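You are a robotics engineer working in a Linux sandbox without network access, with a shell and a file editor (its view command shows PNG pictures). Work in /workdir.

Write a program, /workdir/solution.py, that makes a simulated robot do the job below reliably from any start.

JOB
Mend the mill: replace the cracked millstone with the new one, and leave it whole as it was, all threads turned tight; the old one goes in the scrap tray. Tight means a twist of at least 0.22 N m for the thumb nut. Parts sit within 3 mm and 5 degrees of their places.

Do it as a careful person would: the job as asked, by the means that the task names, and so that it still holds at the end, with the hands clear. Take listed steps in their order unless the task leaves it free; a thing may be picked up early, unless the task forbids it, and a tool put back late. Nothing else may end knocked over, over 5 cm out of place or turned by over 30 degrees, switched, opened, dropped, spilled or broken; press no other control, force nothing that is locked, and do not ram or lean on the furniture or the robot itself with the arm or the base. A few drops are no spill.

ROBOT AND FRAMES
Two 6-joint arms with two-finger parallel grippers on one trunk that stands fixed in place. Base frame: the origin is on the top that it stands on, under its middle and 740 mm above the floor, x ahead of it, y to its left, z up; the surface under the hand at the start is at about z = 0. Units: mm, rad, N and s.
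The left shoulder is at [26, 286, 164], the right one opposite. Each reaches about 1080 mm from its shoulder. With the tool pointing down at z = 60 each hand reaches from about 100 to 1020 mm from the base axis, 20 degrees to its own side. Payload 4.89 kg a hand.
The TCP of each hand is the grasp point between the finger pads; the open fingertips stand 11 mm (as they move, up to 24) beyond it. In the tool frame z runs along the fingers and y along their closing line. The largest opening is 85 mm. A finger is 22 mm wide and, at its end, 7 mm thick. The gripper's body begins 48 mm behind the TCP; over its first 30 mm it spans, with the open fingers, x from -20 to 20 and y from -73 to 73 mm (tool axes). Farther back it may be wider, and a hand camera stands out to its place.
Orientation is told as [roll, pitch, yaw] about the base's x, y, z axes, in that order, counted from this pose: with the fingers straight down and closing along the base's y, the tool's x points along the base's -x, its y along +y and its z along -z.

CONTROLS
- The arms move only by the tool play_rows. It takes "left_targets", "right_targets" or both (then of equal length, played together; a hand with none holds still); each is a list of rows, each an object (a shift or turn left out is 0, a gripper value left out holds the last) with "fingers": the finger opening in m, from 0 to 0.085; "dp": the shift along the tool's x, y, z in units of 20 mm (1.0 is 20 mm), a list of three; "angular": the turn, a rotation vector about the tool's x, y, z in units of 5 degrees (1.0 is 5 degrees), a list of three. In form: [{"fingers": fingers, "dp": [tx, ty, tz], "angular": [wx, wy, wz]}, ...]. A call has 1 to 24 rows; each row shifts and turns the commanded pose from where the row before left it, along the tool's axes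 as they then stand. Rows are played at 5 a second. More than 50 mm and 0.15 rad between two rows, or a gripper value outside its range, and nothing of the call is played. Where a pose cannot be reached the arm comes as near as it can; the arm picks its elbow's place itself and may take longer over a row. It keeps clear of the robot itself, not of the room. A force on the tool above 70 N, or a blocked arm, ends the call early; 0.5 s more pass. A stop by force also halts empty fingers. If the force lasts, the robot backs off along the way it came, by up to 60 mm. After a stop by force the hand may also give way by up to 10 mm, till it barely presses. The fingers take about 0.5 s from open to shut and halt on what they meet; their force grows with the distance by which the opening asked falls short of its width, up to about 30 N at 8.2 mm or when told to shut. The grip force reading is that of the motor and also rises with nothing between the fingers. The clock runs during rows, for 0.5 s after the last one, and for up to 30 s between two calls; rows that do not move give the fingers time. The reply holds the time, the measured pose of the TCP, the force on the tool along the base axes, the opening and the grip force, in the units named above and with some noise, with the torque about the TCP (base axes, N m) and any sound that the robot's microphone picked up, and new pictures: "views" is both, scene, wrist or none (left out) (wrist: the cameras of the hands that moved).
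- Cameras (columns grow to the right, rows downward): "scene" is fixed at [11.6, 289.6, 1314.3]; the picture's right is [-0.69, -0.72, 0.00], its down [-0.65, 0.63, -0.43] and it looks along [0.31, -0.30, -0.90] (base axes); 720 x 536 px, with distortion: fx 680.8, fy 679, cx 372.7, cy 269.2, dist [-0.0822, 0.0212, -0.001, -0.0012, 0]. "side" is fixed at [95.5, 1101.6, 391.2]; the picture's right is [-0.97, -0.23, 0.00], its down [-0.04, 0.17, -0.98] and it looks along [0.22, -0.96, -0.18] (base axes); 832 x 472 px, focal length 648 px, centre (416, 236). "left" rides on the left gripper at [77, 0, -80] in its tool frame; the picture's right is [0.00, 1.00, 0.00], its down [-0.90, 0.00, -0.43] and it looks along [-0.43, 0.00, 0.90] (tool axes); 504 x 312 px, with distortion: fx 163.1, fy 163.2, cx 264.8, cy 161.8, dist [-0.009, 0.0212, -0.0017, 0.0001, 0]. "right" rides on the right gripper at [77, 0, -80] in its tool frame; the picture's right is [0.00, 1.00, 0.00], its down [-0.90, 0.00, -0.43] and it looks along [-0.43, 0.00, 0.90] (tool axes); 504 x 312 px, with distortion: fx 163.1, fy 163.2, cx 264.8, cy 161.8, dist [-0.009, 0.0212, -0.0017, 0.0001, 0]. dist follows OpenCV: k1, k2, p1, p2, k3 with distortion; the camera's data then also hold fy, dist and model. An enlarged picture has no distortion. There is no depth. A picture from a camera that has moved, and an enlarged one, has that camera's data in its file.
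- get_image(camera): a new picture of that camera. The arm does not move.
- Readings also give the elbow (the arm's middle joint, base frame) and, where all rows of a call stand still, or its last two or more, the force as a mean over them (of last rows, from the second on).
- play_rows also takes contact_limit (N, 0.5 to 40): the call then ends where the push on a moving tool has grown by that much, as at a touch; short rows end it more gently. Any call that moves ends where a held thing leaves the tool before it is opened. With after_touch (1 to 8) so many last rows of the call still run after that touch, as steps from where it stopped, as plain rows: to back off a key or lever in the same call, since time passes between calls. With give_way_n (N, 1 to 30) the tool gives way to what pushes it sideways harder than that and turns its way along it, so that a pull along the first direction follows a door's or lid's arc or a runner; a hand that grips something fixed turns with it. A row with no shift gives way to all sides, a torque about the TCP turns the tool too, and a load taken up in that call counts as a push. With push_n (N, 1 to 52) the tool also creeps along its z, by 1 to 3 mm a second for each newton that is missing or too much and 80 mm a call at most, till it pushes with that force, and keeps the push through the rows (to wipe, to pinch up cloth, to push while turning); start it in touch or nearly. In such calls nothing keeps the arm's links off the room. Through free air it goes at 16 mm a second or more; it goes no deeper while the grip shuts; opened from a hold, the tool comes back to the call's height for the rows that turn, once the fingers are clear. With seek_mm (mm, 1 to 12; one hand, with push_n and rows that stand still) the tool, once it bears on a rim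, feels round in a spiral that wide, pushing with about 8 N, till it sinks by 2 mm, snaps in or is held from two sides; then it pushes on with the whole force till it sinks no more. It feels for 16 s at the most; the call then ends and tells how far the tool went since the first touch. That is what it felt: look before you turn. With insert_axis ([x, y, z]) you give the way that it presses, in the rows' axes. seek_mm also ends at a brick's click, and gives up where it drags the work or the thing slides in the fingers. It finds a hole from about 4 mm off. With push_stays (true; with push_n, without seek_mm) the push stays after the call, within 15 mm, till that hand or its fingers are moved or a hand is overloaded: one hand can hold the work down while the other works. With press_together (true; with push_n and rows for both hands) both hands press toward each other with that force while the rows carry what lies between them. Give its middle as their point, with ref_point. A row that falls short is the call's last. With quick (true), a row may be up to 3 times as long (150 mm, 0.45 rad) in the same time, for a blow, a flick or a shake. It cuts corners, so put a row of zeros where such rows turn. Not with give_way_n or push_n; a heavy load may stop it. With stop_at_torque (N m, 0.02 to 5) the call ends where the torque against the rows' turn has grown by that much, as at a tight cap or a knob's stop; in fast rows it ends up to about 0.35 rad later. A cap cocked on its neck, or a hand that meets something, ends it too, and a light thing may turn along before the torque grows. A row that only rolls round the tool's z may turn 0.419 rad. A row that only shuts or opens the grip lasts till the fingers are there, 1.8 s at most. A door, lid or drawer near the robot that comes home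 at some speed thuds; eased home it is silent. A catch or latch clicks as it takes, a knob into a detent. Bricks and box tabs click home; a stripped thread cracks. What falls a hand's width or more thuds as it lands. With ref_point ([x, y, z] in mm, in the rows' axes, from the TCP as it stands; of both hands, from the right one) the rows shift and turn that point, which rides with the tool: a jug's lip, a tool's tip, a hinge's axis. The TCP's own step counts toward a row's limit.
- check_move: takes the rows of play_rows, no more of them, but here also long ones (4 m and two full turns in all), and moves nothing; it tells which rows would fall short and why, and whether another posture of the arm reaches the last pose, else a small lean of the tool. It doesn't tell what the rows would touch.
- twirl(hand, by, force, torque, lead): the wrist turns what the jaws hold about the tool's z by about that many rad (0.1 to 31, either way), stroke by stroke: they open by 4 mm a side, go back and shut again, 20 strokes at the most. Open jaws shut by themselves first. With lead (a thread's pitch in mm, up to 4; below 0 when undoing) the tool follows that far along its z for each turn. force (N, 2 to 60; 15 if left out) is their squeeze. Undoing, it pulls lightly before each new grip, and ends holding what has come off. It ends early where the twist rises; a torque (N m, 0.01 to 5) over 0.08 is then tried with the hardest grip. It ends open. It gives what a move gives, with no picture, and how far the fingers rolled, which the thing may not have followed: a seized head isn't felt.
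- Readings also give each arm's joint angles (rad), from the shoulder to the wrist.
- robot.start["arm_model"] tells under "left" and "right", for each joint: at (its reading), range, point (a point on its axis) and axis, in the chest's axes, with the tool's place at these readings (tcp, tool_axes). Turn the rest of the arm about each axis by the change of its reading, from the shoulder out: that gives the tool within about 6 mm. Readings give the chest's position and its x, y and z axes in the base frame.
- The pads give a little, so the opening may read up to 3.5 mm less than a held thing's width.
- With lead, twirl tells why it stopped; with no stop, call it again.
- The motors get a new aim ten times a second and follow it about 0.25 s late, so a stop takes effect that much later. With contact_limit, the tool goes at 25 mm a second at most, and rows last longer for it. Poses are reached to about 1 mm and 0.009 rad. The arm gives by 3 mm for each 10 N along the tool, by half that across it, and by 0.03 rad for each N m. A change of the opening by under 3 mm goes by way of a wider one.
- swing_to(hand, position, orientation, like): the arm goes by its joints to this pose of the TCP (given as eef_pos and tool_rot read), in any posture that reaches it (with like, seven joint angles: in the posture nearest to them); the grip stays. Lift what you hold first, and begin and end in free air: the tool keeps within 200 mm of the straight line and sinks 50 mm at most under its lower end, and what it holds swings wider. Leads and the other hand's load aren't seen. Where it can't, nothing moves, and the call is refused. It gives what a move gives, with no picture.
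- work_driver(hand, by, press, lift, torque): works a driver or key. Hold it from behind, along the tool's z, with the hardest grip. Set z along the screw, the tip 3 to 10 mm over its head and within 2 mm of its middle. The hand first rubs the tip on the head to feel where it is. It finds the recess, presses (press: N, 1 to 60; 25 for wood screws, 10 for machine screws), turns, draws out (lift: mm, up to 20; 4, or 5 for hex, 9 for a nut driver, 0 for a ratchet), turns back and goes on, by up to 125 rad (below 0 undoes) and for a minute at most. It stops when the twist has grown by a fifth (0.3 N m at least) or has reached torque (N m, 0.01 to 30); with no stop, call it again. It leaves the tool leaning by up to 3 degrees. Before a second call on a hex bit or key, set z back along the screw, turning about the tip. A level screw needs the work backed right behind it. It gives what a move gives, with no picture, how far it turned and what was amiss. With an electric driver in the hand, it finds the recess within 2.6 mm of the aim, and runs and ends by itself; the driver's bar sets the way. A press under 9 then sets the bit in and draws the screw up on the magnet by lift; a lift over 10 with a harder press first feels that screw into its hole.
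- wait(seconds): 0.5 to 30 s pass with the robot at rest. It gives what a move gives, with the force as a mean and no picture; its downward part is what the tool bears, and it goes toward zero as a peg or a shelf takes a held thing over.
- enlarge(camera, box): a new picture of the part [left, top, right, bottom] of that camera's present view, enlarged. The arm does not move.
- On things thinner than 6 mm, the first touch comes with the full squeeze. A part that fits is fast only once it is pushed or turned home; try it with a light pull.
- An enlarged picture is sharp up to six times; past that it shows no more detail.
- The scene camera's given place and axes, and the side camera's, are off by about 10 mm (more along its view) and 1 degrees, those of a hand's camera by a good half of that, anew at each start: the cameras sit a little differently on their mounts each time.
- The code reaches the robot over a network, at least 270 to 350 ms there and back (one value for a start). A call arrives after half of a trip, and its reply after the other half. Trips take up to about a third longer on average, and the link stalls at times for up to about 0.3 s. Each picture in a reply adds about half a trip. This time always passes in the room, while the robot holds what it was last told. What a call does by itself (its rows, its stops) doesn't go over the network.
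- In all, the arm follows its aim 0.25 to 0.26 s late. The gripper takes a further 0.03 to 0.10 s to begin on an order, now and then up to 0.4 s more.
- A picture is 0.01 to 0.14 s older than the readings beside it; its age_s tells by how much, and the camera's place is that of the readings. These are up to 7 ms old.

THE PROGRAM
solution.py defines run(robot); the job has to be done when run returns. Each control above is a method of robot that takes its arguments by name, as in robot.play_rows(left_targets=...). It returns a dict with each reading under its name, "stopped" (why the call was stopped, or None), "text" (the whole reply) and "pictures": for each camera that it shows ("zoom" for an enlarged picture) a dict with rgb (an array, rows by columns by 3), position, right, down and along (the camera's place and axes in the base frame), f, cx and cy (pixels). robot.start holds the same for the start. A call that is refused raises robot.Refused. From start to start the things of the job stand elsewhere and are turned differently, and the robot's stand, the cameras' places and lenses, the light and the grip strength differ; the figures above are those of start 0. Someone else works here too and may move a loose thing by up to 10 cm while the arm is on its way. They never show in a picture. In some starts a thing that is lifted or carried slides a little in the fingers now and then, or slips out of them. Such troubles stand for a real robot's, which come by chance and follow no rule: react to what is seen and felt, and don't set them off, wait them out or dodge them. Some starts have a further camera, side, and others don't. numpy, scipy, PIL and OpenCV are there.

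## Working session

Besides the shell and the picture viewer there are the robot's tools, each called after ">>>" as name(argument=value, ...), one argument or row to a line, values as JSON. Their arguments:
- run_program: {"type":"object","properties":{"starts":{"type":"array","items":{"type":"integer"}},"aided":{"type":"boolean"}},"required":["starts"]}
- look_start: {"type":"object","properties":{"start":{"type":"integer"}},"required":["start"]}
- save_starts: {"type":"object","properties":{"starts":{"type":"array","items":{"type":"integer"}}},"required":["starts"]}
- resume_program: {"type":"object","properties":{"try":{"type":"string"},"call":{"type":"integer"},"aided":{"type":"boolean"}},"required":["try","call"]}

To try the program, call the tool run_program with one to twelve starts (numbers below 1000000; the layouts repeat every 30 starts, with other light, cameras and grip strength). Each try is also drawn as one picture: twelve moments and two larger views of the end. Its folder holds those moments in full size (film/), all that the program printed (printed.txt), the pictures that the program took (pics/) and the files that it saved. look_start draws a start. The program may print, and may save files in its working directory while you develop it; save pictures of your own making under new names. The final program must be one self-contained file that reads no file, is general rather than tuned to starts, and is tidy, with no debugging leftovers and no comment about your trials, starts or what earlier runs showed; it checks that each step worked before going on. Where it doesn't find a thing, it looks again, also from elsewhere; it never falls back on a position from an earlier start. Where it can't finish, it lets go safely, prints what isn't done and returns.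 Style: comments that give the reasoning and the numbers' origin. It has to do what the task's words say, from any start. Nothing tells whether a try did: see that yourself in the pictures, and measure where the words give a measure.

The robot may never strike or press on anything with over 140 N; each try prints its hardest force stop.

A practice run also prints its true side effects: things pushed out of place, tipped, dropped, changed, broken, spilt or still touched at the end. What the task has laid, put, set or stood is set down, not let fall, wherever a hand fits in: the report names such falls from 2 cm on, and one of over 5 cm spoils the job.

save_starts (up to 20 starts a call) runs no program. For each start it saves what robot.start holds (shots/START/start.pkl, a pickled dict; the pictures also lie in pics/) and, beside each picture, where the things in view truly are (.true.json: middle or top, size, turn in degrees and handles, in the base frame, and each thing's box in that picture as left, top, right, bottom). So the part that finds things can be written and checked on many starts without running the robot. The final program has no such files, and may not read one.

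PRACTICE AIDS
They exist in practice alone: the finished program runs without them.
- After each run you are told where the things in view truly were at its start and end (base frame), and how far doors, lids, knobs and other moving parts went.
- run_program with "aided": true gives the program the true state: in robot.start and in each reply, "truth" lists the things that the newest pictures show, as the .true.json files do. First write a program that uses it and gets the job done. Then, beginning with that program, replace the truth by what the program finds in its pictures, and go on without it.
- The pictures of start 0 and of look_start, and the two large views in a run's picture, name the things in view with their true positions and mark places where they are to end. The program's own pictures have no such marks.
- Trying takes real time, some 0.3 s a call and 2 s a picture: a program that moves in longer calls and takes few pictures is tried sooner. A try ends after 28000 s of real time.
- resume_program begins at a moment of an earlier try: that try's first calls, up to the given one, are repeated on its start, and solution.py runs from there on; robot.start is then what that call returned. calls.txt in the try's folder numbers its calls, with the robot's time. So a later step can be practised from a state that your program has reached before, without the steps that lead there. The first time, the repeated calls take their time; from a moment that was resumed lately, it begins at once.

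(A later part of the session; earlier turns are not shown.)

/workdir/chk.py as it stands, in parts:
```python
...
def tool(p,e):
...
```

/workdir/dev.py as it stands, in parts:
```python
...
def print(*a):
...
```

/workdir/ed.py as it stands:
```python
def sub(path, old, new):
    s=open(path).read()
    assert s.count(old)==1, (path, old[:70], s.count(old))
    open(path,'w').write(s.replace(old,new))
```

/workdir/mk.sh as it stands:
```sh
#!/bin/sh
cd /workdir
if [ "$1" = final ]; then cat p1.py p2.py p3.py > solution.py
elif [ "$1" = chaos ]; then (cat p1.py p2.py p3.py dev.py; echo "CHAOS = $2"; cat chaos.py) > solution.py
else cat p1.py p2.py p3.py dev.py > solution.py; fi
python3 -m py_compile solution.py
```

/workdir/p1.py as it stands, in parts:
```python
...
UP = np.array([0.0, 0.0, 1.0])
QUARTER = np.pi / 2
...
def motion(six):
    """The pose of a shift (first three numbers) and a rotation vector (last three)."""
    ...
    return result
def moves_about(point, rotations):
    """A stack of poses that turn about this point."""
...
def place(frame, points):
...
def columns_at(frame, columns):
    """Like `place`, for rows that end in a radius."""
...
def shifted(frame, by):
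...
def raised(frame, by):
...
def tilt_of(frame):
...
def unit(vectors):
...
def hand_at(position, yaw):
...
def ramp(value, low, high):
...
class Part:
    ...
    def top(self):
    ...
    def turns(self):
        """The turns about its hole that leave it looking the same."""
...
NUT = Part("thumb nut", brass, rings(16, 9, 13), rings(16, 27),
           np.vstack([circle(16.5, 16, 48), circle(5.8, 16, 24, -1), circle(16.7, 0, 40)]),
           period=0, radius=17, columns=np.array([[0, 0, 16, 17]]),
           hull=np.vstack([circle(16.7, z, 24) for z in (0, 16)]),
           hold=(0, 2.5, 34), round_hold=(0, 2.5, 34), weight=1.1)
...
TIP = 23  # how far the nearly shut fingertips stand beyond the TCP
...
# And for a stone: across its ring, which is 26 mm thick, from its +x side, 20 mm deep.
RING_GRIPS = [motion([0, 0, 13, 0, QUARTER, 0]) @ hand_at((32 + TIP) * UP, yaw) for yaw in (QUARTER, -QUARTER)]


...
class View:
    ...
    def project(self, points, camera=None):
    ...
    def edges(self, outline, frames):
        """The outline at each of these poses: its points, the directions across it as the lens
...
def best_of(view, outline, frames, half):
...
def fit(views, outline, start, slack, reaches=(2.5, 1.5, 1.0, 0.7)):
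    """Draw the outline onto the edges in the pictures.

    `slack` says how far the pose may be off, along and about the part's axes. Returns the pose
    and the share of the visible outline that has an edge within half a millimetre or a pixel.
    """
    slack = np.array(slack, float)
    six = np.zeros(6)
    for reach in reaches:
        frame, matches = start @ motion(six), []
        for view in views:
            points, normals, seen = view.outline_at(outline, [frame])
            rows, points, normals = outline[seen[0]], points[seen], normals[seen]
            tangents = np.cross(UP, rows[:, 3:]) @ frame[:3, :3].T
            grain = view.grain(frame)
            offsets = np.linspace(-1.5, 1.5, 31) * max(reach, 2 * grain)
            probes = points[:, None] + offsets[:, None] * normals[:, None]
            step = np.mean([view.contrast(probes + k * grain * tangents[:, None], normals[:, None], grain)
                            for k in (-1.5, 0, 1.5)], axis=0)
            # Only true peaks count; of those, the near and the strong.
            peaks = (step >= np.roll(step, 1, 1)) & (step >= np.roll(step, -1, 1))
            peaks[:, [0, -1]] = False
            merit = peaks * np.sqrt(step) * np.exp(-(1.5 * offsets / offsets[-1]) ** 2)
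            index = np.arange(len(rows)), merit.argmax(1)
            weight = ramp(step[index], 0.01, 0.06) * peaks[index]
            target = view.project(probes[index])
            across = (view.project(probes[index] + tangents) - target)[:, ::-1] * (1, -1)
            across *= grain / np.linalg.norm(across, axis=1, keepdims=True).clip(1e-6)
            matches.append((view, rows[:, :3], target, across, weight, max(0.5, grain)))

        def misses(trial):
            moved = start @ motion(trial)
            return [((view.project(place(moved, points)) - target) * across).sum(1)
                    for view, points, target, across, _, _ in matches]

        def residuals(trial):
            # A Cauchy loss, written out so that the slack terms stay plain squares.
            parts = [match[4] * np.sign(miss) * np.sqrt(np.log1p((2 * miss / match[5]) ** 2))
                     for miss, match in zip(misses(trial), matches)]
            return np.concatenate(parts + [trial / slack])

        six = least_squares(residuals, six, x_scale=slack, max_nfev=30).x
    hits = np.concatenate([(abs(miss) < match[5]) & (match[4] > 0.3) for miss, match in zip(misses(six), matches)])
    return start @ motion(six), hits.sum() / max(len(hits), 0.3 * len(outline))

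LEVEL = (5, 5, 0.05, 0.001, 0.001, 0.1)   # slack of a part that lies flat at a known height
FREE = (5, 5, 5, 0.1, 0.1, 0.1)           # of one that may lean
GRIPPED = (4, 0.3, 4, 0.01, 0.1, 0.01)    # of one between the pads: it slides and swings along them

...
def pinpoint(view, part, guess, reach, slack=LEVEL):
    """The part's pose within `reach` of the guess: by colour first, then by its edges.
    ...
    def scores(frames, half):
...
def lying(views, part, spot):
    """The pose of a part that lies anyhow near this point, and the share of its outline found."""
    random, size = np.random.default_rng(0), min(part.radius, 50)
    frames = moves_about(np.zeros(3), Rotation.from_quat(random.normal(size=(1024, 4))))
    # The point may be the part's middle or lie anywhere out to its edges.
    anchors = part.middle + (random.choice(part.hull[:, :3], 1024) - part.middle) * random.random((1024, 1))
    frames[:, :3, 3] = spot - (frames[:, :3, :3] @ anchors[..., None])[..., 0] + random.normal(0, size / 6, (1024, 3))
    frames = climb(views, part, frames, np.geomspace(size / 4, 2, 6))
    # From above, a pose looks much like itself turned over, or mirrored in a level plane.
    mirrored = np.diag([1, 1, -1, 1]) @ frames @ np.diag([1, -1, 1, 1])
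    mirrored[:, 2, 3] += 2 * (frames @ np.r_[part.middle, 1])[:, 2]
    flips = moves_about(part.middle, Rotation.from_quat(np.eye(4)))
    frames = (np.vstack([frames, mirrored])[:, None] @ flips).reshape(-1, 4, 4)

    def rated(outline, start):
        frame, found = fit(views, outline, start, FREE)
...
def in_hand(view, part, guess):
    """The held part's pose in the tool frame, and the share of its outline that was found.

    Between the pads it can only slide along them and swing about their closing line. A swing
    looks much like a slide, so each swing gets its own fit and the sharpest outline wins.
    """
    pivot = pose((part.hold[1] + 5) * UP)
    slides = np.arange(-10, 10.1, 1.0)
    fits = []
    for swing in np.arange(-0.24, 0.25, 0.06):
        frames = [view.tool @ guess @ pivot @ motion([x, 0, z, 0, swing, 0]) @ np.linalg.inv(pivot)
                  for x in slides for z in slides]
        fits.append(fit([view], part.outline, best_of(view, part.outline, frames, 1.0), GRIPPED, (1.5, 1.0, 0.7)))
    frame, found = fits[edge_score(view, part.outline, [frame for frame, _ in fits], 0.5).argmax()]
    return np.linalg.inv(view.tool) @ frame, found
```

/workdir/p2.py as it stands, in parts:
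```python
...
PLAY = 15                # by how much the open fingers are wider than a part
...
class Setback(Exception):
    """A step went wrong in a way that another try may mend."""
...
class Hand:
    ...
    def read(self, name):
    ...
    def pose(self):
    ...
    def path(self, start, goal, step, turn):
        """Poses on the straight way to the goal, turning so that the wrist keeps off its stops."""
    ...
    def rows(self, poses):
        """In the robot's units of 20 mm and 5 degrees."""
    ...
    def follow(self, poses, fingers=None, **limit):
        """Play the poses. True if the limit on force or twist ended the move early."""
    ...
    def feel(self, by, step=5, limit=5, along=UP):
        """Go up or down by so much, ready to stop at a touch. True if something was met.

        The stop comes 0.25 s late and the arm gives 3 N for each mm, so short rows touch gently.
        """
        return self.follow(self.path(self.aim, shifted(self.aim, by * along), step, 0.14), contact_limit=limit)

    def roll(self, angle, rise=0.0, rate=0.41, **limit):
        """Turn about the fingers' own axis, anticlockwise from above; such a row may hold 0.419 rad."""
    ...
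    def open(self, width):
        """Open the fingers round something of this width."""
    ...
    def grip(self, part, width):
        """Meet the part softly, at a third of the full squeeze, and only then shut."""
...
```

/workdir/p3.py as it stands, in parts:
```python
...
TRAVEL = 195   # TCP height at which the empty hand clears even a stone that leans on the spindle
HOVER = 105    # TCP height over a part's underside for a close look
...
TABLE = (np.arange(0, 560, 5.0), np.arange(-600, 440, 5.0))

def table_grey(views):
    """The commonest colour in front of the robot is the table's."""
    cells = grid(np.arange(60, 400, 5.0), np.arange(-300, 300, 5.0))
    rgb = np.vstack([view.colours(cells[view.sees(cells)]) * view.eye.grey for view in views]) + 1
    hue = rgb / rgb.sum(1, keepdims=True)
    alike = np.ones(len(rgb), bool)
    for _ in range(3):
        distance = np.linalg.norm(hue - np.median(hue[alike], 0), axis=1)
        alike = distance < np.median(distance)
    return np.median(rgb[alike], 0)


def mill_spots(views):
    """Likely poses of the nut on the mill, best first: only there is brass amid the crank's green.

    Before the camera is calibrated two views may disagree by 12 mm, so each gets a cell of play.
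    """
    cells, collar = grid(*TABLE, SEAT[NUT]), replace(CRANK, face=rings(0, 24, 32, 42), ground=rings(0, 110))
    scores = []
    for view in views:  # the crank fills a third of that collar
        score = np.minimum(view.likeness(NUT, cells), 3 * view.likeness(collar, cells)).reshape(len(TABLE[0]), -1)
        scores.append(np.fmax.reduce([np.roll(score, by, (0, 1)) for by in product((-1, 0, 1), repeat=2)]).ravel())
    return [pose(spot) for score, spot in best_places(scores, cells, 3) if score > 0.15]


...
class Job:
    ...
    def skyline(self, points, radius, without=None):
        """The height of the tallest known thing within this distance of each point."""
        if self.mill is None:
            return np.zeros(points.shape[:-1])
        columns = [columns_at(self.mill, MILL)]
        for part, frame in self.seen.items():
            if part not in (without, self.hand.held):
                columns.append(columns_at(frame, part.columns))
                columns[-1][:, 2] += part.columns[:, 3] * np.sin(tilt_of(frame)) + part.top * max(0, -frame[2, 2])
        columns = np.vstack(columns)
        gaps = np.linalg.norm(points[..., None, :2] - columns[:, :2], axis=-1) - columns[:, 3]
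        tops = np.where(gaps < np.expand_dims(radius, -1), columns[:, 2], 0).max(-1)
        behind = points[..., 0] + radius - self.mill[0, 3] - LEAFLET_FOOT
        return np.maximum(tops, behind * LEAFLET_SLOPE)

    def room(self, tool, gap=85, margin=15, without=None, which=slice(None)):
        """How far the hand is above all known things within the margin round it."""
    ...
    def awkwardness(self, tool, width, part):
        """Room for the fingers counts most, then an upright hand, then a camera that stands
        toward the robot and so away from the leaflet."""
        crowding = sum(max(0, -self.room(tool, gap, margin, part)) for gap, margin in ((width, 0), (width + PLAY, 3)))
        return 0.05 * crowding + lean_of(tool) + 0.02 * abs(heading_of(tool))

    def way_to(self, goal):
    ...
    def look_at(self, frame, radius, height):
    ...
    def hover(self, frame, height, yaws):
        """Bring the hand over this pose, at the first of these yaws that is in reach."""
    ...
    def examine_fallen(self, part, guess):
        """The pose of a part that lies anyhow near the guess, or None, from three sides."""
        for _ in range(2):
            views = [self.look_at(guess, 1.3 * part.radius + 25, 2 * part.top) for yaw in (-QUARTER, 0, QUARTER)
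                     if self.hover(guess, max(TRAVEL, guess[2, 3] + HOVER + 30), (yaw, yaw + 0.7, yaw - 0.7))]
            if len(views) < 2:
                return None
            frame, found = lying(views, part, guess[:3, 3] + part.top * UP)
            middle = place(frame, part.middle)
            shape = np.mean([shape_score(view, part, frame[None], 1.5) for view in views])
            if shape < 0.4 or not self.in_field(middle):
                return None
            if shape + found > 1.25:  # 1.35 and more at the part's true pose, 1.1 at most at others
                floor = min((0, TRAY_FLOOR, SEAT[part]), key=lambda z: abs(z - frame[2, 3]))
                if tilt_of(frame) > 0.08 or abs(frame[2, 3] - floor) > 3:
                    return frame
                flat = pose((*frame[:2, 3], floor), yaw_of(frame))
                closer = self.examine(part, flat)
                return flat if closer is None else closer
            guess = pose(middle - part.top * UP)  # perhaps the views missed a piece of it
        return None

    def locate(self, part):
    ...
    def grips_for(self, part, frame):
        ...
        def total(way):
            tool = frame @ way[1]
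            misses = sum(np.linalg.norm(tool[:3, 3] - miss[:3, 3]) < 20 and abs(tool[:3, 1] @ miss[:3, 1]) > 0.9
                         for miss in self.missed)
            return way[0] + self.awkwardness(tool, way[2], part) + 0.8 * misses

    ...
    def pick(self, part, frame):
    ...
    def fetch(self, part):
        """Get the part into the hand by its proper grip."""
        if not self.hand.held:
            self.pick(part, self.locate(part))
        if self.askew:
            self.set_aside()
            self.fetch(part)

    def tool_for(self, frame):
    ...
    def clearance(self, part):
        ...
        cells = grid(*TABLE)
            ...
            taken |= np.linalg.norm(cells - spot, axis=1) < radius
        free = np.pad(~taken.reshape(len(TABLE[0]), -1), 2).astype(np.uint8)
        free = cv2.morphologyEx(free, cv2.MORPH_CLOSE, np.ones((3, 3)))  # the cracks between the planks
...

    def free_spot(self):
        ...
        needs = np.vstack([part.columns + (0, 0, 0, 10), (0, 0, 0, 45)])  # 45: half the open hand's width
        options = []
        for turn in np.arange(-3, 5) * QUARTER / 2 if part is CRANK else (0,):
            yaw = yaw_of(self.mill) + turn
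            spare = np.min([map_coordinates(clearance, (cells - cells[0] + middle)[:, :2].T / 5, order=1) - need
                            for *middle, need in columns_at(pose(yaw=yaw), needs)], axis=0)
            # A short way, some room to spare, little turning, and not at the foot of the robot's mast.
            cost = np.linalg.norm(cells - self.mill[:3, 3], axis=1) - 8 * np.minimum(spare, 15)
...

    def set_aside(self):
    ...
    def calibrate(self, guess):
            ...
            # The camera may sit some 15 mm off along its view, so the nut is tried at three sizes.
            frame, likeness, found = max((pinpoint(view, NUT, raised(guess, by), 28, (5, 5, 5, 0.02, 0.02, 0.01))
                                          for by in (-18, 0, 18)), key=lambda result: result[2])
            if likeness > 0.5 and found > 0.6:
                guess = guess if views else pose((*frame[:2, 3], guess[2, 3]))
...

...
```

```bash
cd /workdir && python3 - <<'E'
from ed import sub
sub('p1.py','''RING_GRIPS = [motion([0, 0, 13, 0, QUARTER, 0]) @ hand_at((32 + TIP) * UP, yaw) for yaw in (QUARTER, -QUARTER)]''',
'''RING_GRIPS = [motion([0, 0, 13, 0, QUARTER, 0]) @ hand_at((32 + TIP) * UP, yaw)
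              for yaw in (QUARTER, -QUARTER)]''')
sub('p1.py','''        def misses(trial):
            moved = start @ motion(trial)
            return [((view.project(place(moved, points)) - target) * across).sum(1)
                    for view, points, target, across, _, _ in matches]

        def residuals(trial):
            # A Cauchy loss, written out so that the slack terms stay plain squares.
            parts = [match[4] * np.sign(miss) * np.sqrt(np.log1p((2 * miss / match[5]) ** 2))
                     for miss, match in zip(misses(trial), matches)]
            return np.concatenate(parts + [trial / slack])

        six = least_squares(residuals, six, x_scale=slack, max_nfev=30).x
    hits = np.concatenate([(abs(miss) < match[5]) & (match[4] > 0.3) for miss, match in zip(misses(six), matches)])
''','''        def misses(trial):
            moved = start @ motion(trial)
            return np.concatenate([((view.project(place(moved, points)) - target) * across).sum(1)
                                   for view, points, target, across in matches])

        def residuals(trial):
            # A Cauchy loss, written out so that the slack terms stay plain squares.
            miss = misses(trial)
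            return np.r_[weights * np.sign(miss) * np.sqrt(np.log1p((2 * miss) ** 2)), trial / slack]

        six = least_squares(residuals, six, x_scale=slack, max_nfev=30).x
    hits = (abs(misses(six)) < 1) & (weights > 0.3)
''')
sub('p1.py','''        frame, matches = start @ motion(six), []
''','''        frame, matches, weights = start @ motion(six), [], np.zeros(0)
''')
sub('p1.py','''            weight = ramp(step[index], 0.01, 0.06) * peaks[index]
''','''            weights = np.r_[weights, ramp(step[index], 0.01, 0.06) * peaks[index]]
''')
sub('p1.py','''            across *= grain / np.linalg.norm(across, axis=1, keepdims=True).clip(1e-6)
            matches.append((view, rows[:, :3], target, across, weight, max(0.5, grain)))
''','''            matches.append((view, rows[:, :3], target, unit(across) * grain / max(0.5, grain)))
''')
sub('p1.py','''    frames = moves_about(np.zeros(3), Rotation.from_quat(random.normal(size=(1024, 4))))
    # The point may be the part's middle or lie anywhere out to its edges.
    anchors = part.middle + (random.choice(part.hull[:, :3], 1024) - part.middle) * random.random((1024, 1))
    frames[:, :3, 3] = spot - (frames[:, :3, :3] @ anchors[..., None])[..., 0] + random.normal(0, size / 6, (1024, 3))
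''','''    turns = Rotation.from_quat(random.normal(size=(1024, 4)))
    # The point may be the part's middle or lie anywhere out to its edges.
    anchors = part.middle + (random.choice(part.hull[:, :3], 1024) - part.middle) * random.random((1024, 1))
    frames = moves_about(np.zeros(3), turns)
    frames[:, :3, 3] = spot - turns.apply(anchors) + random.normal(0, size / 6, (1024, 3))
''')
sub('p1.py','''        fits.append(fit([view], part.outline, best_of(view, part.outline, frames, 1.0), GRIPPED, (1.5, 1.0, 0.7)))
''','''        start = best_of(view, part.outline, frames, 1.0)
        fits.append(fit([view], part.outline, start, GRIPPED, (1.5, 1.0, 0.7)))
''')
sub('p2.py','''        return self.follow(self.path(self.aim, shifted(self.aim, by * along), step, 0.14), contact_limit=limit)
''','''        goal = shifted(self.aim, by * along)
        return self.follow(self.path(self.aim, goal, step, 0.14), contact_limit=limit)
''')
sub('p3.py','''        score = np.minimum(view.likeness(NUT, cells), 3 * view.likeness(collar, cells)).reshape(len(TABLE[0]), -1)
        scores.append(np.fmax.reduce([np.roll(score, by, (0, 1)) for by in product((-1, 0, 1), repeat=2)]).ravel())
''','''        score = np.minimum(view.likeness(NUT, cells), 3 * view.likeness(collar, cells))
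        shifts = [np.roll(as_map(score), by, (0, 1)) for by in product((-1, 0, 1), repeat=2)]
        scores.append(np.fmax.reduce(shifts).ravel())
''')
sub('p3.py','''def table_grey(views):''','''def as_map(values):
    """Values for the table's cells, in its rows and columns."""
    return values.reshape(len(TABLE[0]), -1)


def table_grey(views):''')
sub('p3.py','''np.pad(~taken.reshape(len(TABLE[0]), -1), 2)''','''np.pad(~as_map(taken), 2)''')
sub('p3.py','''                columns[-1][:, 2] += part.columns[:, 3] * np.sin(tilt_of(frame)) + part.top * max(0, -frame[2, 2])
''','''                # Leaning, a column's edge rises; upside down, its foot is on top.
                columns[-1][:, 2] += part.columns[:, 3] * np.sin(tilt_of(frame))
                columns[-1][:, 2] += part.top * max(0, -frame[2, 2])
''')
sub('p3.py','''        crowding = sum(max(0, -self.room(tool, gap, margin, part)) for gap, margin in ((width, 0), (width + PLAY, 3)))
''','''        crowding = sum(max(0, -self.room(tool, gap, margin, part))
                       for gap, margin in ((width, 0), (width + PLAY, 3)))
''')
sub('p3.py','''            views = [self.look_at(guess, 1.3 * part.radius + 25, 2 * part.top) for yaw in (-QUARTER, 0, QUARTER)
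                     if self.hover(guess, max(TRAVEL, guess[2, 3] + HOVER + 30), (yaw, yaw + 0.7, yaw - 0.7))]
''','''            height = max(TRAVEL, guess[2, 3] + HOVER + 30)
            views = [self.look_at(guess, 1.3 * part.radius + 25, 2 * part.top)
                     for yaw in (-QUARTER, 0, QUARTER)
                     if self.hover(guess, height, (yaw, yaw + 0.7, yaw - 0.7))]
''')
sub('p3.py','''            misses = sum(np.linalg.norm(tool[:3, 3] - miss[:3, 3]) < 20 and abs(tool[:3, 1] @ miss[:3, 1]) > 0.9
                         for miss in self.missed)
''','''            misses = sum(abs(tool[:3, 1] @ miss[:3, 1]) > 0.9 for miss in self.missed
                         if np.linalg.norm(tool[:3, 3] - miss[:3, 3]) < 20)
''')
sub('p3.py','''            spare = np.min([map_coordinates(clearance, (cells - cells[0] + middle)[:, :2].T / 5, order=1) - need
                            for *middle, need in columns_at(pose(yaw=yaw), needs)], axis=0)
''','''            spare = np.min([map_coordinates(clearance, (offsets + middle)[:, :2].T / 5, order=1) - need
                            for *middle, need in columns_at(pose(yaw=yaw), needs)], axis=0)
''')
sub('p3.py','''        options = []
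        for turn in np.arange(-3, 5)''','''        offsets, options = cells - cells[0], []
        for turn in np.arange(-3, 5)''')
sub('p3.py','''            frame, likeness, found = max((pinpoint(view, NUT, raised(guess, by), 28, (5, 5, 5, 0.02, 0.02, 0.01))
                                          for by in (-18, 0, 18)), key=lambda result: result[2])
''','''            sizes = [pinpoint(view, NUT, raised(guess, by), 28, UPRIGHT) for by in (-18, 0, 18)]
            frame, likeness, found = max(sizes, key=lambda result: result[2])
''')
sub('p1.py','''FREE = (5, 5, 5, 0.1, 0.1, 0.1)           # of one that may lean
''','''UPRIGHT = (5, 5, 5, 0.02, 0.02, 0.01)     # of one that stands upright at any height
FREE = (5, 5, 5, 0.1, 0.1, 0.1)           # of one that may lean
''')
E
for f in p1.py p2.py p3.py; do awk -v f=$f 'length>110{print f":"NR": "$0}' $f; done
cat > t20.py <<'E'
import pickle,numpy as np
def load(p):
    g={'__name__':'__main__'}; exec(open(p+'p1.py').read(),g); exec(open(p+'p2.py').read(),g); exec(open(p+'p3.py').read(),g); return g
def lv(g,d,n):
    x=pickle.load(open(f'{d}/v{n:03d}.pkl','rb'));e=g['Eye'].__new__(g['Eye']);e.mount=x['mount'];e.grey=x['grey']
    return g['View'](x['pic'],e,x['tool'],x['gap'],())
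np.set_printoptions(precision=3,suppress=True,linewidth=200)
for p in ('bak/',''):
    g=load(p); d='runs/033_start30'
    vs=[lv(g,d,n) for n in (24,25,26)]
    f,found=g['lying'](vs,g['NUT'],np.array([240,-14,16.]));print(g['six_of'](f),found)
    r=g['pinpoint'](vs[1],g['NUT'],g['pose']((243,-10,0)),24);print(g['six_of'](r[0]),r[1:])
    vs=[lv(g,'runs/033_start51',n) for n in (14,15,16)]
    f,found=g['lying'](vs,g['OLD_STONE'],np.array([320,40,72.]));print(g['six_of'](f),found)
    print([f[:3,3] for f in g['mill_spots']([lv(g,d,n) for n in (0,1)])])
    print(g['pinpoint'](vs[0],g['NUT'],g['pose']((900,900,0)),24)[1:])
E
python3 t20.py
```

```text
[240.239 -14.586   1.503  -0.043   0.016   1.587] 0.9433333333333334
[240.342 -14.001   0.008  -0.     -0.     -0.   ] (np.float64(0.819835168861048), np.float64(0.84))
[320.685  39.742  46.765  -0.006  -0.001  -3.131] 0.8234126984126984
[array([355., -10.,  96.])]
(np.float64(-9.0), np.float64(0.0))
[240.239 -14.586   1.503  -0.043   0.016   1.587] 0.9433333333333334
[240.342 -14.      0.008  -0.     -0.     -0.   ] (np.float64(0.819835168861048), np.float64(0.84))
[320.685  39.742  46.765  -0.006  -0.001  -3.131] 0.8234126984126984
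[array([355., -10.,  96.])]
(np.float64(-9.0), np.float64(0.0))
```

```bash
cd /workdir && python3 - <<'E'
from ed import sub
sub('p3.py','''        """Get the part into the hand by its proper grip."""
        if not self.hand.held:
            self.pick(part, self.locate(part))
        if self.askew:
            self.set_aside()
            self.fetch(part)
''','''        """Get the part into the hand by its proper grip. Each makeshift one stands it up further."""
        for _ in range(4):
            if not self.hand.held:
                self.pick(part, self.locate(part))
            if not self.askew:
                return
            self.set_aside()
        raise Setback(f"the {part.name} does not come to lie flat")
''')
sub('p3.py','''# 1.35 and more at the part's true pose, 1.1 at most at others''','''# each is about 0.7 at the part's true pose and 0.5 at a wrong one''')
E
./mk.sh final && cp p1.py p2.py p3.py bak/ && grep -n "open(\|truth\|pickle\|print(" solution.py
```

```text
778:    def open(self, width):
789:            self.open(width)
1150:        hand.open(width)
1244:        self.hand.open(self.hand.width)
1345:            hand.open(width)
1535:        print(f"The thumb nut is tight at {twist:.2f} N m.")
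1581:                print(f"Could not {name}: {setback}.")
1603:        print("The mill is mended.")
1605:        print(f"Stopped: {reason}. Not done: {', '.join(name for name, _ in steps)}.")
```

>>> run_program(
  starts=[62,63,64,65,66,67,68,69,70,71,72,73],
)

```text
start 62: the program ran to its end; ended at 514 s after 311 calls; force stops 0; side effects: none; picture: runs/034_start62/film.png
truly, at the start (base frame, mm): new millstone middle [209.0, 157.0, 25.0], turned 115.0 degrees; mill crank middle [371.0, -46.0, 113.0], turned -90.0 degrees; thumb nut middle [370.0, -10.0, 104.0], turned -90.0 degrees; cracked millstone middle [370.0, -10.0, 71.0], turned -90.0 degrees; scrap tray top [358.0, -251.0, 4.0], turned -109.0 degrees; press spindle middle [430.0, 315.0, 56.0], turned -90.0 degrees; leaflet middle [621.0, 20.0, 133.0], turned -94.0 degrees; spindle holder middle [430.0, 315.0, 18.0], turned -90.0 degrees; pressing block middle [430.0, 420.0, 18.0], turned -90.0 degrees; scrap tray middle [358.0, -251.0, 13.0], turned -109.0 degrees; wing nut middle [336.0, 335.0, 12.0], turned -50.0 degrees
truly, at the end (base frame, mm): new millstone middle [370.0, -11.0, 71.0], turned 90.0 degrees; mill crank middle [369.0, -47.0, 113.0], turned -92.0 degrees; thumb nut middle [371.0, -10.0, 104.0], turned 143.0 degrees; cracked millstone middle [359.0, -252.0, 29.0], turned -109.0 degrees; scrap tray top [358.0, -251.0, 4.0], turned -109.0 degrees; leaflet middle [621.0, 20.0, 133.0], turned -94.0 degrees; scrap tray middle [358.0, -251.0, 13.0], turned -109.0 degrees; press spindle middle [430.0, 315.0, 56.0], turned -90.0 degrees; spindle holder middle [430.0, 315.0, 18.0], turned -90.0 degrees
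The thumb nut is tight at 0.52 N m.
The mill is mended.

start 63: the program ran to its end; ended at 985 s after 501 calls; force stops 0; side effects: fm cracked was dropped, not set down; picture: runs/034_start63/film.png
truly, at the start (base frame, mm): new millstone middle [118.0, 240.0, 25.0], turned 94.0 degrees; mill crank middle [321.0, 4.0, 113.0], turned -90.0 degrees; thumb nut middle [320.0, 40.0, 104.0], turned -90.0 degrees; cracked millstone middle [320.0, 40.0, 71.0], turned -90.0 degrees; scrap tray top [310.0, -210.0, 4.0], turned -76.0 degrees; press spindle middle [380.0, 365.0, 56.0], turned -90.0 degrees; leaflet middle [577.0, -32.0, 133.0], turned -97.0 degrees; spindle holder middle [380.0, 365.0, 18.0], turned -90.0 degrees; scrap tray middle [310.0, -210.0, 13.0], turned -76.0 degrees; pressing block middle [380.0, 470.0, 18.0], turned -90.0 degrees; wing nut middle [286.0, 385.0, 12.0], turned -50.0 degrees
truly, at the end (base frame, mm): 
Could not put the cracked millstone in the scrap tray: the cracked millstone slipped out of the fingers.
Could not put the cracked millstone in the scrap tray: the cracked millstone is not in the tray.
Could not put the cracked millstone in the scrap tray: the cracked millstone is not in the tray.
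Could not put the cracked millstone in the scrap tray: the cracked millstone is not in the tray.
Could not put the cracked millstone in the scrap tray: the cracked millstone is not in the tray.
Could not put the cracked millstone in the scrap tray: the cracked millstone is not in the tray.
Could not put the cracked millstone in the scrap tray: the cracked millstone is not in the tray.
Could not put the cracked millstone in the scrap tray: the cracked millstone is not in the tray.
Could not put the cracked millstone in the scrap tray: the cracked millstone is not in the tray.
Could not put the cracked millstone in the scrap tray: the cracked millstone is not in the tray.
Stopped: ten tries failed. Not done: put the cracked millstone in the scrap tray, fit the new millstone, fit the crank, screw the thumb nut tight, check the mill.

start 64: the program ran to its end; ended at 533 s after 328 calls; force stops 0; side effects: none; picture: runs/034_start64/film.png
truly, at the start (base frame, mm): new millstone middle [215.0, 246.0, 25.0], turned -175.0 degrees; mill crank middle [321.0, 4.0, 113.0], turned -90.0 degrees; thumb nut middle [320.0, 40.0, 104.0], turned -90.0 degrees; cracked millstone middle [320.0, 40.0, 71.0], turned -90.0 degrees; scrap tray top [324.0, -225.0, 4.0], turned -66.0 degrees; press spindle middle [380.0, 365.0, 56.0], turned -90.0 degrees; leaflet middle [575.0, -37.0, 133.0], turned -88.0 degrees; spindle holder middle [380.0, 365.0, 18.0], turned -90.0 degrees; scrap tray middle [324.0, -225.0, 13.0], turned -66.0 degrees; pressing block middle [380.0, 470.0, 18.0], turned -90.0 degrees; wing nut middle [286.0, 385.0, 12.0], turned -50.0 degrees
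truly, at the end (base frame, mm): new millstone middle [320.0, 40.0, 71.0], turned 179.0 degrees; mill crank middle [320.0, 4.0, 113.0], turned -91.0 degrees; thumb nut middle [321.0, 40.0, 104.0], turned 130.0 degrees; cracked millstone middle [331.0, -223.0, 29.0], turned -68.0 degrees; scrap tray top [327.0, -224.0, 4.0], turned -68.0 degrees; leaflet middle [575.0, -37.0, 133.0], turned -88.0 degrees; scrap tray middle [327.0, -224.0, 13.0], turned -68.0 degrees; press spindle middle [380.0, 365.0, 56.0], turned -90.0 degrees; spindle holder middle [380.0, 365.0, 18.0], turned -90.0 degrees
Could not put the cracked millstone in the scrap tray: the cracked millstone slipped out of the fingers.
The thumb nut is tight at 0.45 N m.
The mill is mended.

start 65: the program ran to its end; ended at 551 s after 335 calls; force stops 0; side effects: none; picture: runs/034_start65/film.png
truly, at the start (base frame, mm): new millstone middle [238.0, 88.0, 25.0], turned -31.0 degrees; mill crank middle [321.0, -96.0, 113.0], turned -90.0 degrees; thumb nut middle [321.0, -60.0, 104.0], turned -90.0 degrees; cracked millstone middle [321.0, -60.0, 71.0], turned -90.0 degrees; scrap tray top [259.0, -290.0, 4.0], turned -82.0 degrees; leaflet middle [546.0, -122.0, 133.0], turned -89.0 degrees; press spindle middle [380.0, 265.0, 56.0], turned -90.0 degrees; spindle holder middle [380.0, 265.0, 18.0], turned -90.0 degrees
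truly, at the end (base frame, mm): new millstone middle [321.0, -59.0, 71.0], turned 0.0 degrees; mill crank middle [319.0, -96.0, 113.0], turned -92.0 degrees; thumb nut middle [321.0, -60.0, 104.0], turned 128.0 degrees; cracked millstone middle [261.0, -291.0, 29.0], turned -81.0 degrees; scrap tray top [259.0, -290.0, 4.0], turned -82.0 degrees; leaflet middle [546.0, -122.0, 133.0], turned -89.0 degrees; scrap tray middle [259.0, -290.0, 13.0], turned -82.0 degrees; press spindle middle [380.0, 265.0, 56.0], turned -90.0 degrees; spindle holder middle [380.0, 265.0, 18.0], turned -90.0 degrees
Could not fit the crank: the arm cannot reach that far.
Could not fit the crank: the crank slipped out of the fingers.
The thumb nut is tight at 0.49 N m.
The mill is mended.

start 66: the program ran to its end; ended at 453 s after 268 calls; force stops 0; side effects: none; picture: runs/034_start66/film.png
truly, at the start (base frame, mm): new millstone middle [61.0, 163.0, 25.0], turned -132.0 degrees; mill crank middle [271.0, 4.0, 113.0], turned -90.0 degrees; thumb nut middle [270.0, 40.0, 104.0], turned -90.0 degrees; cracked millstone middle [270.0, 40.0, 71.0], turned -90.0 degrees; scrap tray top [369.0, -196.0, 4.0], turned -68.0 degrees; leaflet middle [546.0, 139.0, 133.0], turned -90.0 degrees; scrap tray middle [369.0, -196.0, 13.0], turned -68.0 degrees; press spindle middle [330.0, 365.0, 56.0], turned -90.0 degrees; spindle holder middle [330.0, 365.0, 18.0], turned -90.0 degrees
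truly, at the end (base frame, mm): new millstone middle [271.0, 39.0, 71.0], turned -90.0 degrees; mill crank middle [271.0, 3.0, 113.0], turned -91.0 degrees; thumb nut middle [270.0, 40.0, 104.0], turned 122.0 degrees; cracked millstone middle [370.0, -195.0, 29.0], turned -68.0 degrees; scrap tray top [369.0, -196.0, 4.0], turned -68.0 degrees; leaflet middle [546.0, 139.0, 133.0], turned -90.0 degrees; scrap tray middle [369.0, -196.0, 13.0], turned -68.0 degrees; press spindle middle [330.0, 365.0, 56.0], turned -90.0 degrees; spindle holder middle [330.0, 365.0, 18.0], turned -90.0 degrees
The thumb nut is tight at 0.39 N m.
The mill is mended.

start 67: the program ran to its end; ended at 655 s after 402 calls; force stops 0; side effects: none; picture: runs/034_start67/film.png
truly, at the start (base frame, mm): new millstone middle [132.0, 42.0, 25.0], turned -120.0 degrees; mill crank middle [371.0, -46.0, 113.0], turned -90.0 degrees; thumb nut middle [370.0, -10.0, 104.0], turned -90.0 degrees; cracked millstone middle [370.0, -10.0, 71.0], turned -90.0 degrees; scrap tray top [296.0, -242.0, 4.0], turned -111.0 degrees; leaflet middle [606.0, 75.0, 133.0], turned -95.0 degrees; press spindle middle [430.0, 315.0, 56.0], turned -90.0 degrees; spindle holder middle [430.0, 315.0, 18.0], turned -90.0 degrees; wing nut middle [336.0, 335.0, 12.0], turned -50.0 degrees; pressing block middle [430.0, 420.0, 18.0], turned -90.0 degrees
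truly, at the end (base frame, mm): new millstone middle [371.0, -10.0, 71.0], turned -90.0 degrees; mill crank middle [371.0, -46.0, 113.0], turned -90.0 degrees; thumb nut middle [370.0, -10.0, 104.0], turned 134.0 degrees; cracked millstone middle [297.0, -241.0, 29.0], turned -111.0 degrees; scrap tray top [297.0, -242.0, 4.0], turned -111.0 degrees; leaflet middle [606.0, 75.0, 133.0], turned -95.0 degrees; scrap tray middle [297.0, -242.0, 13.0], turned -111.0 degrees; press spindle middle [430.0, 315.0, 56.0], turned -90.0 degrees; spindle holder middle [430.0, 315.0, 18.0], turned -90.0 degrees
Could not put the cracked millstone in the scrap tray: the cracked millstone slipped out of the fingers.
Could not fit the new millstone: the fingers shut to 0 mm, which is not the new millstone.
Could not fit the new millstone: the new millstone slipped out of the fingers.
Could not fit the new millstone: the new millstone slipped out of the fingers.
The thumb nut is tight at 0.64 N m.
The mill is mended.

start 68: the program ran to its end; ended at 457 s after 269 calls; force stops 0; side effects: none; picture: runs/034_start68/film.png
truly, at the start (base frame, mm): new millstone middle [375.0, 190.0, 25.0], turned 95.0 degrees; mill crank middle [321.0, -46.0, 113.0], turned -90.0 degrees; thumb nut middle [320.0, -10.0, 104.0], turned -90.0 degrees; cracked millstone middle [320.0, -10.0, 71.0], turned -90.0 degrees; scrap tray top [280.0, -245.0, 4.0], turned -101.0 degrees; press spindle middle [380.0, 315.0, 56.0], turned -90.0 degrees; leaflet middle [572.0, 10.0, 133.0], turned -98.0 degrees; spindle holder middle [380.0, 315.0, 18.0], turned -90.0 degrees; scrap tray middle [280.0, -245.0, 13.0], turned -101.0 degrees; pressing block middle [380.0,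 420.0, 18.0], turned -90.0 degrees
truly, at the end (base frame, mm): new millstone middle [321.0, -10.0, 71.0], turned 90.0 degrees; mill crank middle [321.0, -46.0, 113.0], turned -90.0 degrees; thumb nut middle [320.0, -10.0, 104.0], turned 132.0 degrees; cracked millstone middle [283.0, -247.0, 29.0], turned -101.0 degrees; scrap tray top [280.0, -245.0, 4.0], turned -101.0 degrees; leaflet middle [572.0, 10.0, 133.0], turned -98.0 degrees; scrap tray middle [280.0, -245.0, 13.0], turned -101.0 degrees; press spindle middle [380.0, 315.0, 56.0], turned -90.0 degrees; spindle holder middle [380.0, 315.0, 18.0], turned -90.0 degrees
The thumb nut is tight at 0.39 N m.
The mill is mended.

start 69: the program ran to its end; ended at 464 s after 277 calls; force stops 0; side effects: none; picture: runs/034_start69/film.png
truly, at the start (base frame, mm): new millstone middle [317.0, 220.0, 25.0], turned 141.0 degrees; mill crank middle [371.0, 4.0, 113.0], turned -90.0 degrees; thumb nut middle [370.0, 40.0, 104.0], turned -90.0 degrees; cracked millstone middle [370.0, 40.0, 71.0], turned -90.0 degrees; scrap tray top [342.0, -199.0, 4.0], turned -56.0 degrees; leaflet middle [622.0, 83.0, 133.0], turned -96.0 degrees; press spindle middle [430.0, 365.0, 56.0], turned -90.0 degrees; spindle holder middle [430.0, 365.0, 18.0], turned -90.0 degrees; scrap tray middle [342.0, -199.0, 13.0], turned -56.0 degrees; pressing block middle [430.0, 470.0, 18.0], turned -90.0 degrees; wing nut middle [336.0, 385.0, 12.0], turned -50.0 degrees
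truly, at the end (base frame, mm): new millstone middle [371.0, 40.0, 71.0], turned 180.0 degrees; mill crank middle [371.0, 4.0, 113.0], turned -91.0 degrees; thumb nut middle [371.0, 40.0, 104.0], turned 135.0 degrees; cracked millstone middle [343.0, -199.0, 29.0], turned -55.0 degrees; scrap tray top [342.0, -199.0, 4.0], turned -56.0 degrees; leaflet middle [622.0, 83.0, 133.0], turned -96.0 degrees; scrap tray middle [342.0, -199.0, 13.0], turned -56.0 degrees; press spindle middle [430.0, 365.0, 56.0], turned -90.0 degrees; spindle holder middle [430.0, 365.0, 18.0], turned -90.0 degrees
The thumb nut is tight at 0.49 N m.
The mill is mended.

start 70: the program ran to its end; ended at 605 s after 355 calls; force stops 0; side effects: none; picture: runs/034_start70/film.png
truly, at the start (base frame, mm): new millstone middle [373.0, 198.0, 25.0], turned 105.0 degrees; mill crank middle [371.0, -46.0, 113.0], turned -90.0 degrees; thumb nut middle [370.0, -10.0, 104.0], turned -90.0 degrees; cracked millstone middle [370.0, -10.0, 71.0], turned -90.0 degrees; scrap tray top [285.0, -242.0, 4.0], turned -121.0 degrees; press spindle middle [430.0, 315.0, 56.0], turned -90.0 degrees; spindle holder middle [430.0, 315.0, 18.0], turned -90.0 degrees; leaflet middle [617.0, -60.0, 133.0], turned -83.0 degrees; pressing block middle [430.0, 420.0, 18.0], turned -90.0 degrees; wing nut middle [336.0, 335.0, 12.0], turned -50.0 degrees
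truly, at the end (base frame, mm): new millstone middle [370.0, -9.0, 71.0], turned 90.0 degrees; mill crank middle [370.0, -46.0, 113.0], turned -91.0 degrees; thumb nut middle [370.0, -10.0, 104.0], turned 142.0 degrees; cracked millstone middle [286.0, -243.0, 29.0], turned -121.0 degrees; scrap tray top [285.0, -242.0, 4.0], turned -121.0 degrees; leaflet middle [617.0, -60.0, 133.0], turned -83.0 degrees; scrap tray middle [285.0, -242.0, 13.0], turned -121.0 degrees; press spindle middle [430.0, 315.0, 56.0], turned -90.0 degrees; spindle holder middle [430.0, 315.0, 18.0], turned -90.0 degrees
Could not fit the crank: the crank slipped out of the fingers.
The thumb nut is tight at 0.53 N m.
The mill is mended.

start 71: the program ran to its end; ended at 451 s after 273 calls; force stops 0; side effects: none; picture: runs/034_start71/film.png
truly, at the start (base frame, mm): new millstone middle [47.0, 158.0, 25.0], turned 138.0 degrees; mill crank middle [321.0, 4.0, 113.0], turned -90.0 degrees; thumb nut middle [320.0, 40.0, 104.0], turned -90.0 degrees; cracked millstone middle [320.0, 40.0, 71.0], turned -90.0 degrees; scrap tray top [315.0, -187.0, 4.0], turned -105.0 degrees; leaflet middle [573.0, -14.0, 133.0], turned -85.0 degrees; press spindle middle [380.0, 365.0, 56.0], turned -90.0 degrees; spindle holder middle [380.0, 365.0, 18.0], turned -90.0 degrees; scrap tray middle [315.0, -187.0, 13.0], turned -105.0 degrees
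truly, at the end (base frame, mm): new millstone middle [321.0, 41.0, 71.0], turned 180.0 degrees; mill crank middle [319.0, 4.0, 113.0], turned -92.0 degrees; thumb nut middle [320.0, 40.0, 104.0], turned 131.0 degrees; cracked millstone middle [317.0, -187.0, 29.0], turned -104.0 degrees; scrap tray top [315.0, -187.0, 4.0], turned -105.0 degrees; leaflet middle [573.0, -14.0, 133.0], turned -85.0 degrees; scrap tray middle [315.0, -187.0, 13.0], turned -105.0 degrees; press spindle middle [380.0, 365.0, 56.0], turned -90.0 degrees; spindle holder middle [380.0, 365.0, 18.0], turned -90.0 degrees
The thumb nut is tight at 0.46 N m.
The mill is mended.

start 72: the program ran to its end; ended at 486 s after 291 calls; force stops 0; side effects: none; picture: runs/034_start72/film.png
truly, at the start (base frame, mm): new millstone middle [204.0, 174.0, 25.0], turned -51.0 degrees; mill crank middle [321.0, -46.0, 113.0], turned -90.0 degrees; thumb nut middle [321.0, -10.0, 104.0], turned -90.0 degrees; cracked millstone middle [321.0, -10.0, 71.0], turned -90.0 degrees; scrap tray top [325.0, -233.0, 4.0], turned -86.0 degrees; leaflet middle [567.0, 34.0, 133.0], turned -98.0 degrees; press spindle middle [380.0, 315.0, 56.0], turned -90.0 degrees; spindle holder middle [380.0, 315.0, 18.0], turned -90.0 degrees; scrap tray middle [325.0, -233.0, 13.0], turned -86.0 degrees
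truly, at the end (base frame, mm): new millstone middle [320.0, -10.0, 71.0], turned -91.0 degrees; mill crank middle [320.0, -46.0, 113.0], turned -91.0 degrees; thumb nut middle [321.0, -10.0, 104.0], turned 130.0 degrees; cracked millstone middle [325.0, -232.0, 29.0], turned -86.0 degrees; scrap tray top [325.0, -233.0, 4.0], turned -86.0 degrees; leaflet middle [567.0, 34.0, 133.0], turned -98.0 degrees; scrap tray middle [325.0, -233.0, 13.0], turned -86.0 degrees; press spindle middle [380.0, 315.0, 56.0], turned -90.0 degrees; spindle holder middle [380.0, 315.0, 18.0], turned -90.0 degrees
The thumb nut is tight at 0.60 N m.
The mill is mended.

start 73: the program ran to its end; ended at 444 s after 269 calls; force stops 0; side effects: none; picture: runs/034_start73/film.png
truly, at the start (base frame, mm): new millstone middle [296.0, 207.0, 25.0], turned -66.0 degrees; mill crank middle [371.0, -46.0, 113.0], turned -90.0 degrees; thumb nut middle [371.0, -10.0, 104.0], turned -90.0 degrees; cracked millstone middle [371.0, -10.0, 71.0], turned -90.0 degrees; scrap tray top [393.0, -273.0, 4.0], turned -103.0 degrees; press spindle middle [430.0, 315.0, 56.0], turned -90.0 degrees; leaflet middle [626.0, -99.0, 133.0], turned -92.0 degrees; spindle holder middle [430.0, 315.0, 18.0], turned -90.0 degrees; scrap tray middle [393.0, -273.0, 13.0], turned -103.0 degrees; pressing block middle [430.0, 420.0, 18.0], turned -90.0 degrees; wing nut middle [335.0, 335.0, 12.0], turned -50.0 degrees
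truly, at the end (base frame, mm): new millstone middle [370.0, -10.0, 71.0], turned -90.0 degrees; mill crank middle [370.0, -46.0, 113.0], turned -90.0 degrees; thumb nut middle [371.0, -10.0, 104.0], turned 140.0 degrees; cracked millstone middle [395.0, -273.0, 29.0], turned -103.0 degrees; scrap tray top [393.0, -273.0, 4.0], turned -103.0 degrees; leaflet middle [626.0, -99.0, 133.0], turned -92.0 degrees; scrap tray middle [393.0, -273.0, 13.0], turned -103.0 degrees; press spindle middle [430.0, 315.0, 56.0], turned -90.0 degrees; spindle holder middle [430.0, 315.0, 18.0], turned -90.0 degrees
The thumb nut is tight at 0.47 N m.
The mill is mended.
```

View /workdir/runs/034_start63/film.png

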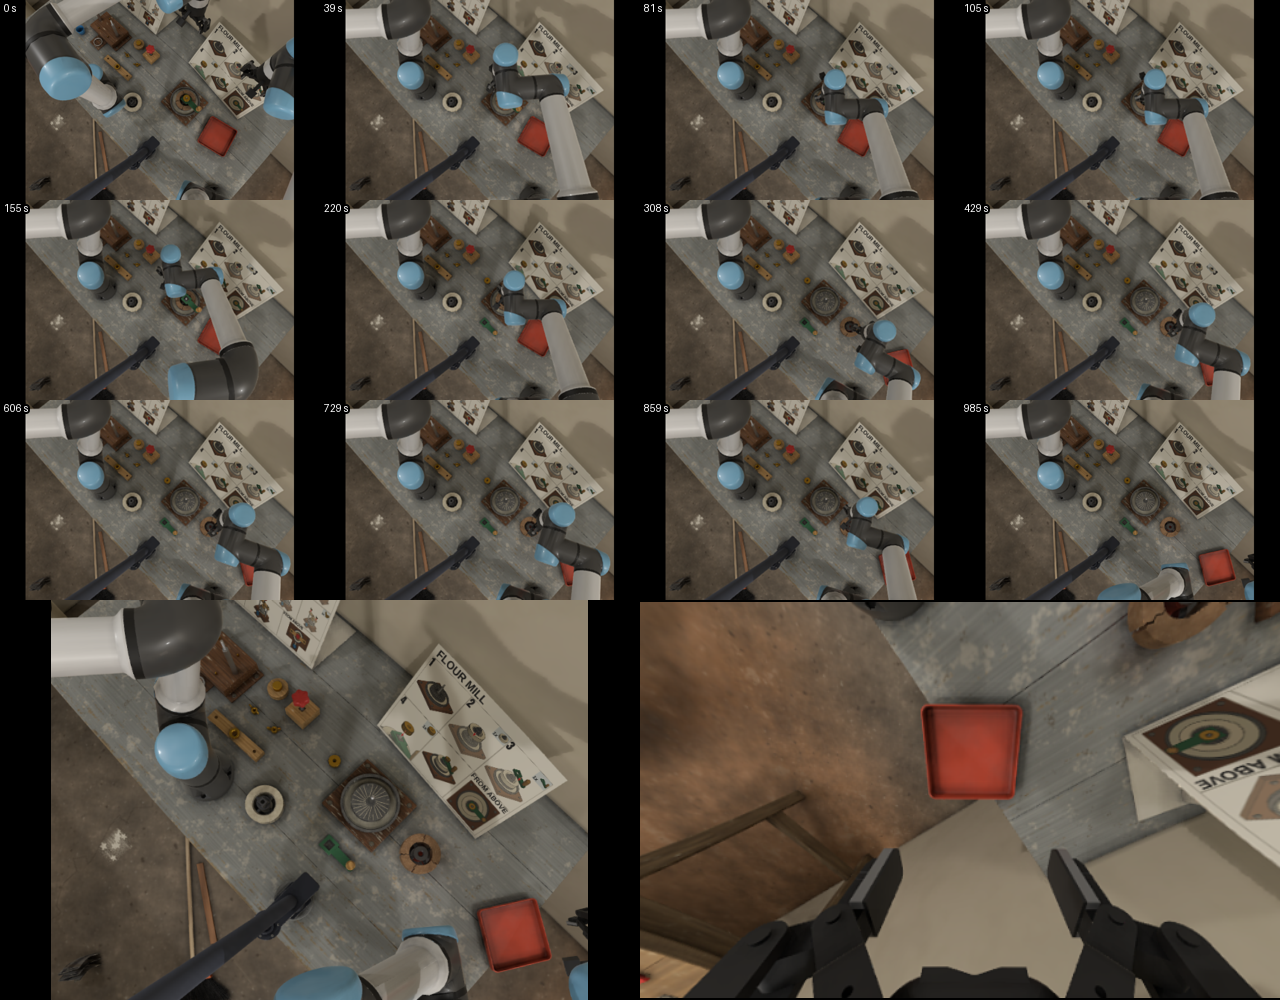

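```bash
cd /workdir && ls runs/034_start63/pics | grep -c png; ls runs/034_start63/pics | grep png | sed -n 1,60p | tr '\n' ' '; grep -n enlarge runs/034_start63/calls.txt | sed -n 10,30p | cut -c1-130
```

```text
119
000_left.png 000_right.png 000_scene.png 000_side.png 014_zoom.png 018_zoom.png 021_zoom.png 025_zoom.png 029_zoom.png 033_zoom.png 036_zoom.png 040_zoom.png 051_zoom.png 105_zoom.png 128_zoom.png 139_zoom.png 159_zoom.png 162_zoom.png 165_zoom.png 169_zoom.png 172_zoom.png 180_zoom.png 183_zoom.png 187_zoom.png 190_zoom.png 193_zoom.png 198_zoom.png 201_zoom.png 204_zoom.png 207_zoom.png 210_zoom.png 217_zoom.png 220_zoom.png 223_zoom.png 227_zoom.png 230_zoom.png 238_zoom.png 241_zoom.png 244_zoom.png 248_zoom.png 251_zoom.png 255_zoom.png 261_zoom.png 264_zoom.png 267_zoom.png 270_zoom.png 274_zoom.png 282_zoom.png 285_zoom.png 288_zoom.png 291_zoom.png 294_zoom.png 298_zoom.png 304_zoom.png 307_zoom.png 310_zoom.png 313_zoom.png 317_zoom.png 325_zoom.png 328_zoom.png 83:83 157.3 s enlarge
103:103 191.8 s enlarge
112:112 209.4 s enlarge
130:130 234.5 s enlarge
133:133 237.1 s enlarge
136:136 243.4 s enlarge
139:139 247.7 s enlarge
142:142 251.9 s enlarge
149:149 274.9 s enlarge
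152:152 277.6 s enlarge
155:155 283.8 s enlarge
158:158 288.0 s enlarge
161:161 292.3 s enlarge
164:164 308.2 s enlarge
167:167 312.0 s enlarge
170:170 314.7 s enlarge
173:173 318.8 s enlarge
176:176 323.2 s enlarge
182:182 329.9 s enlarge
185:185 332.7 s enlarge
188:188 339.0 s enlarge
```

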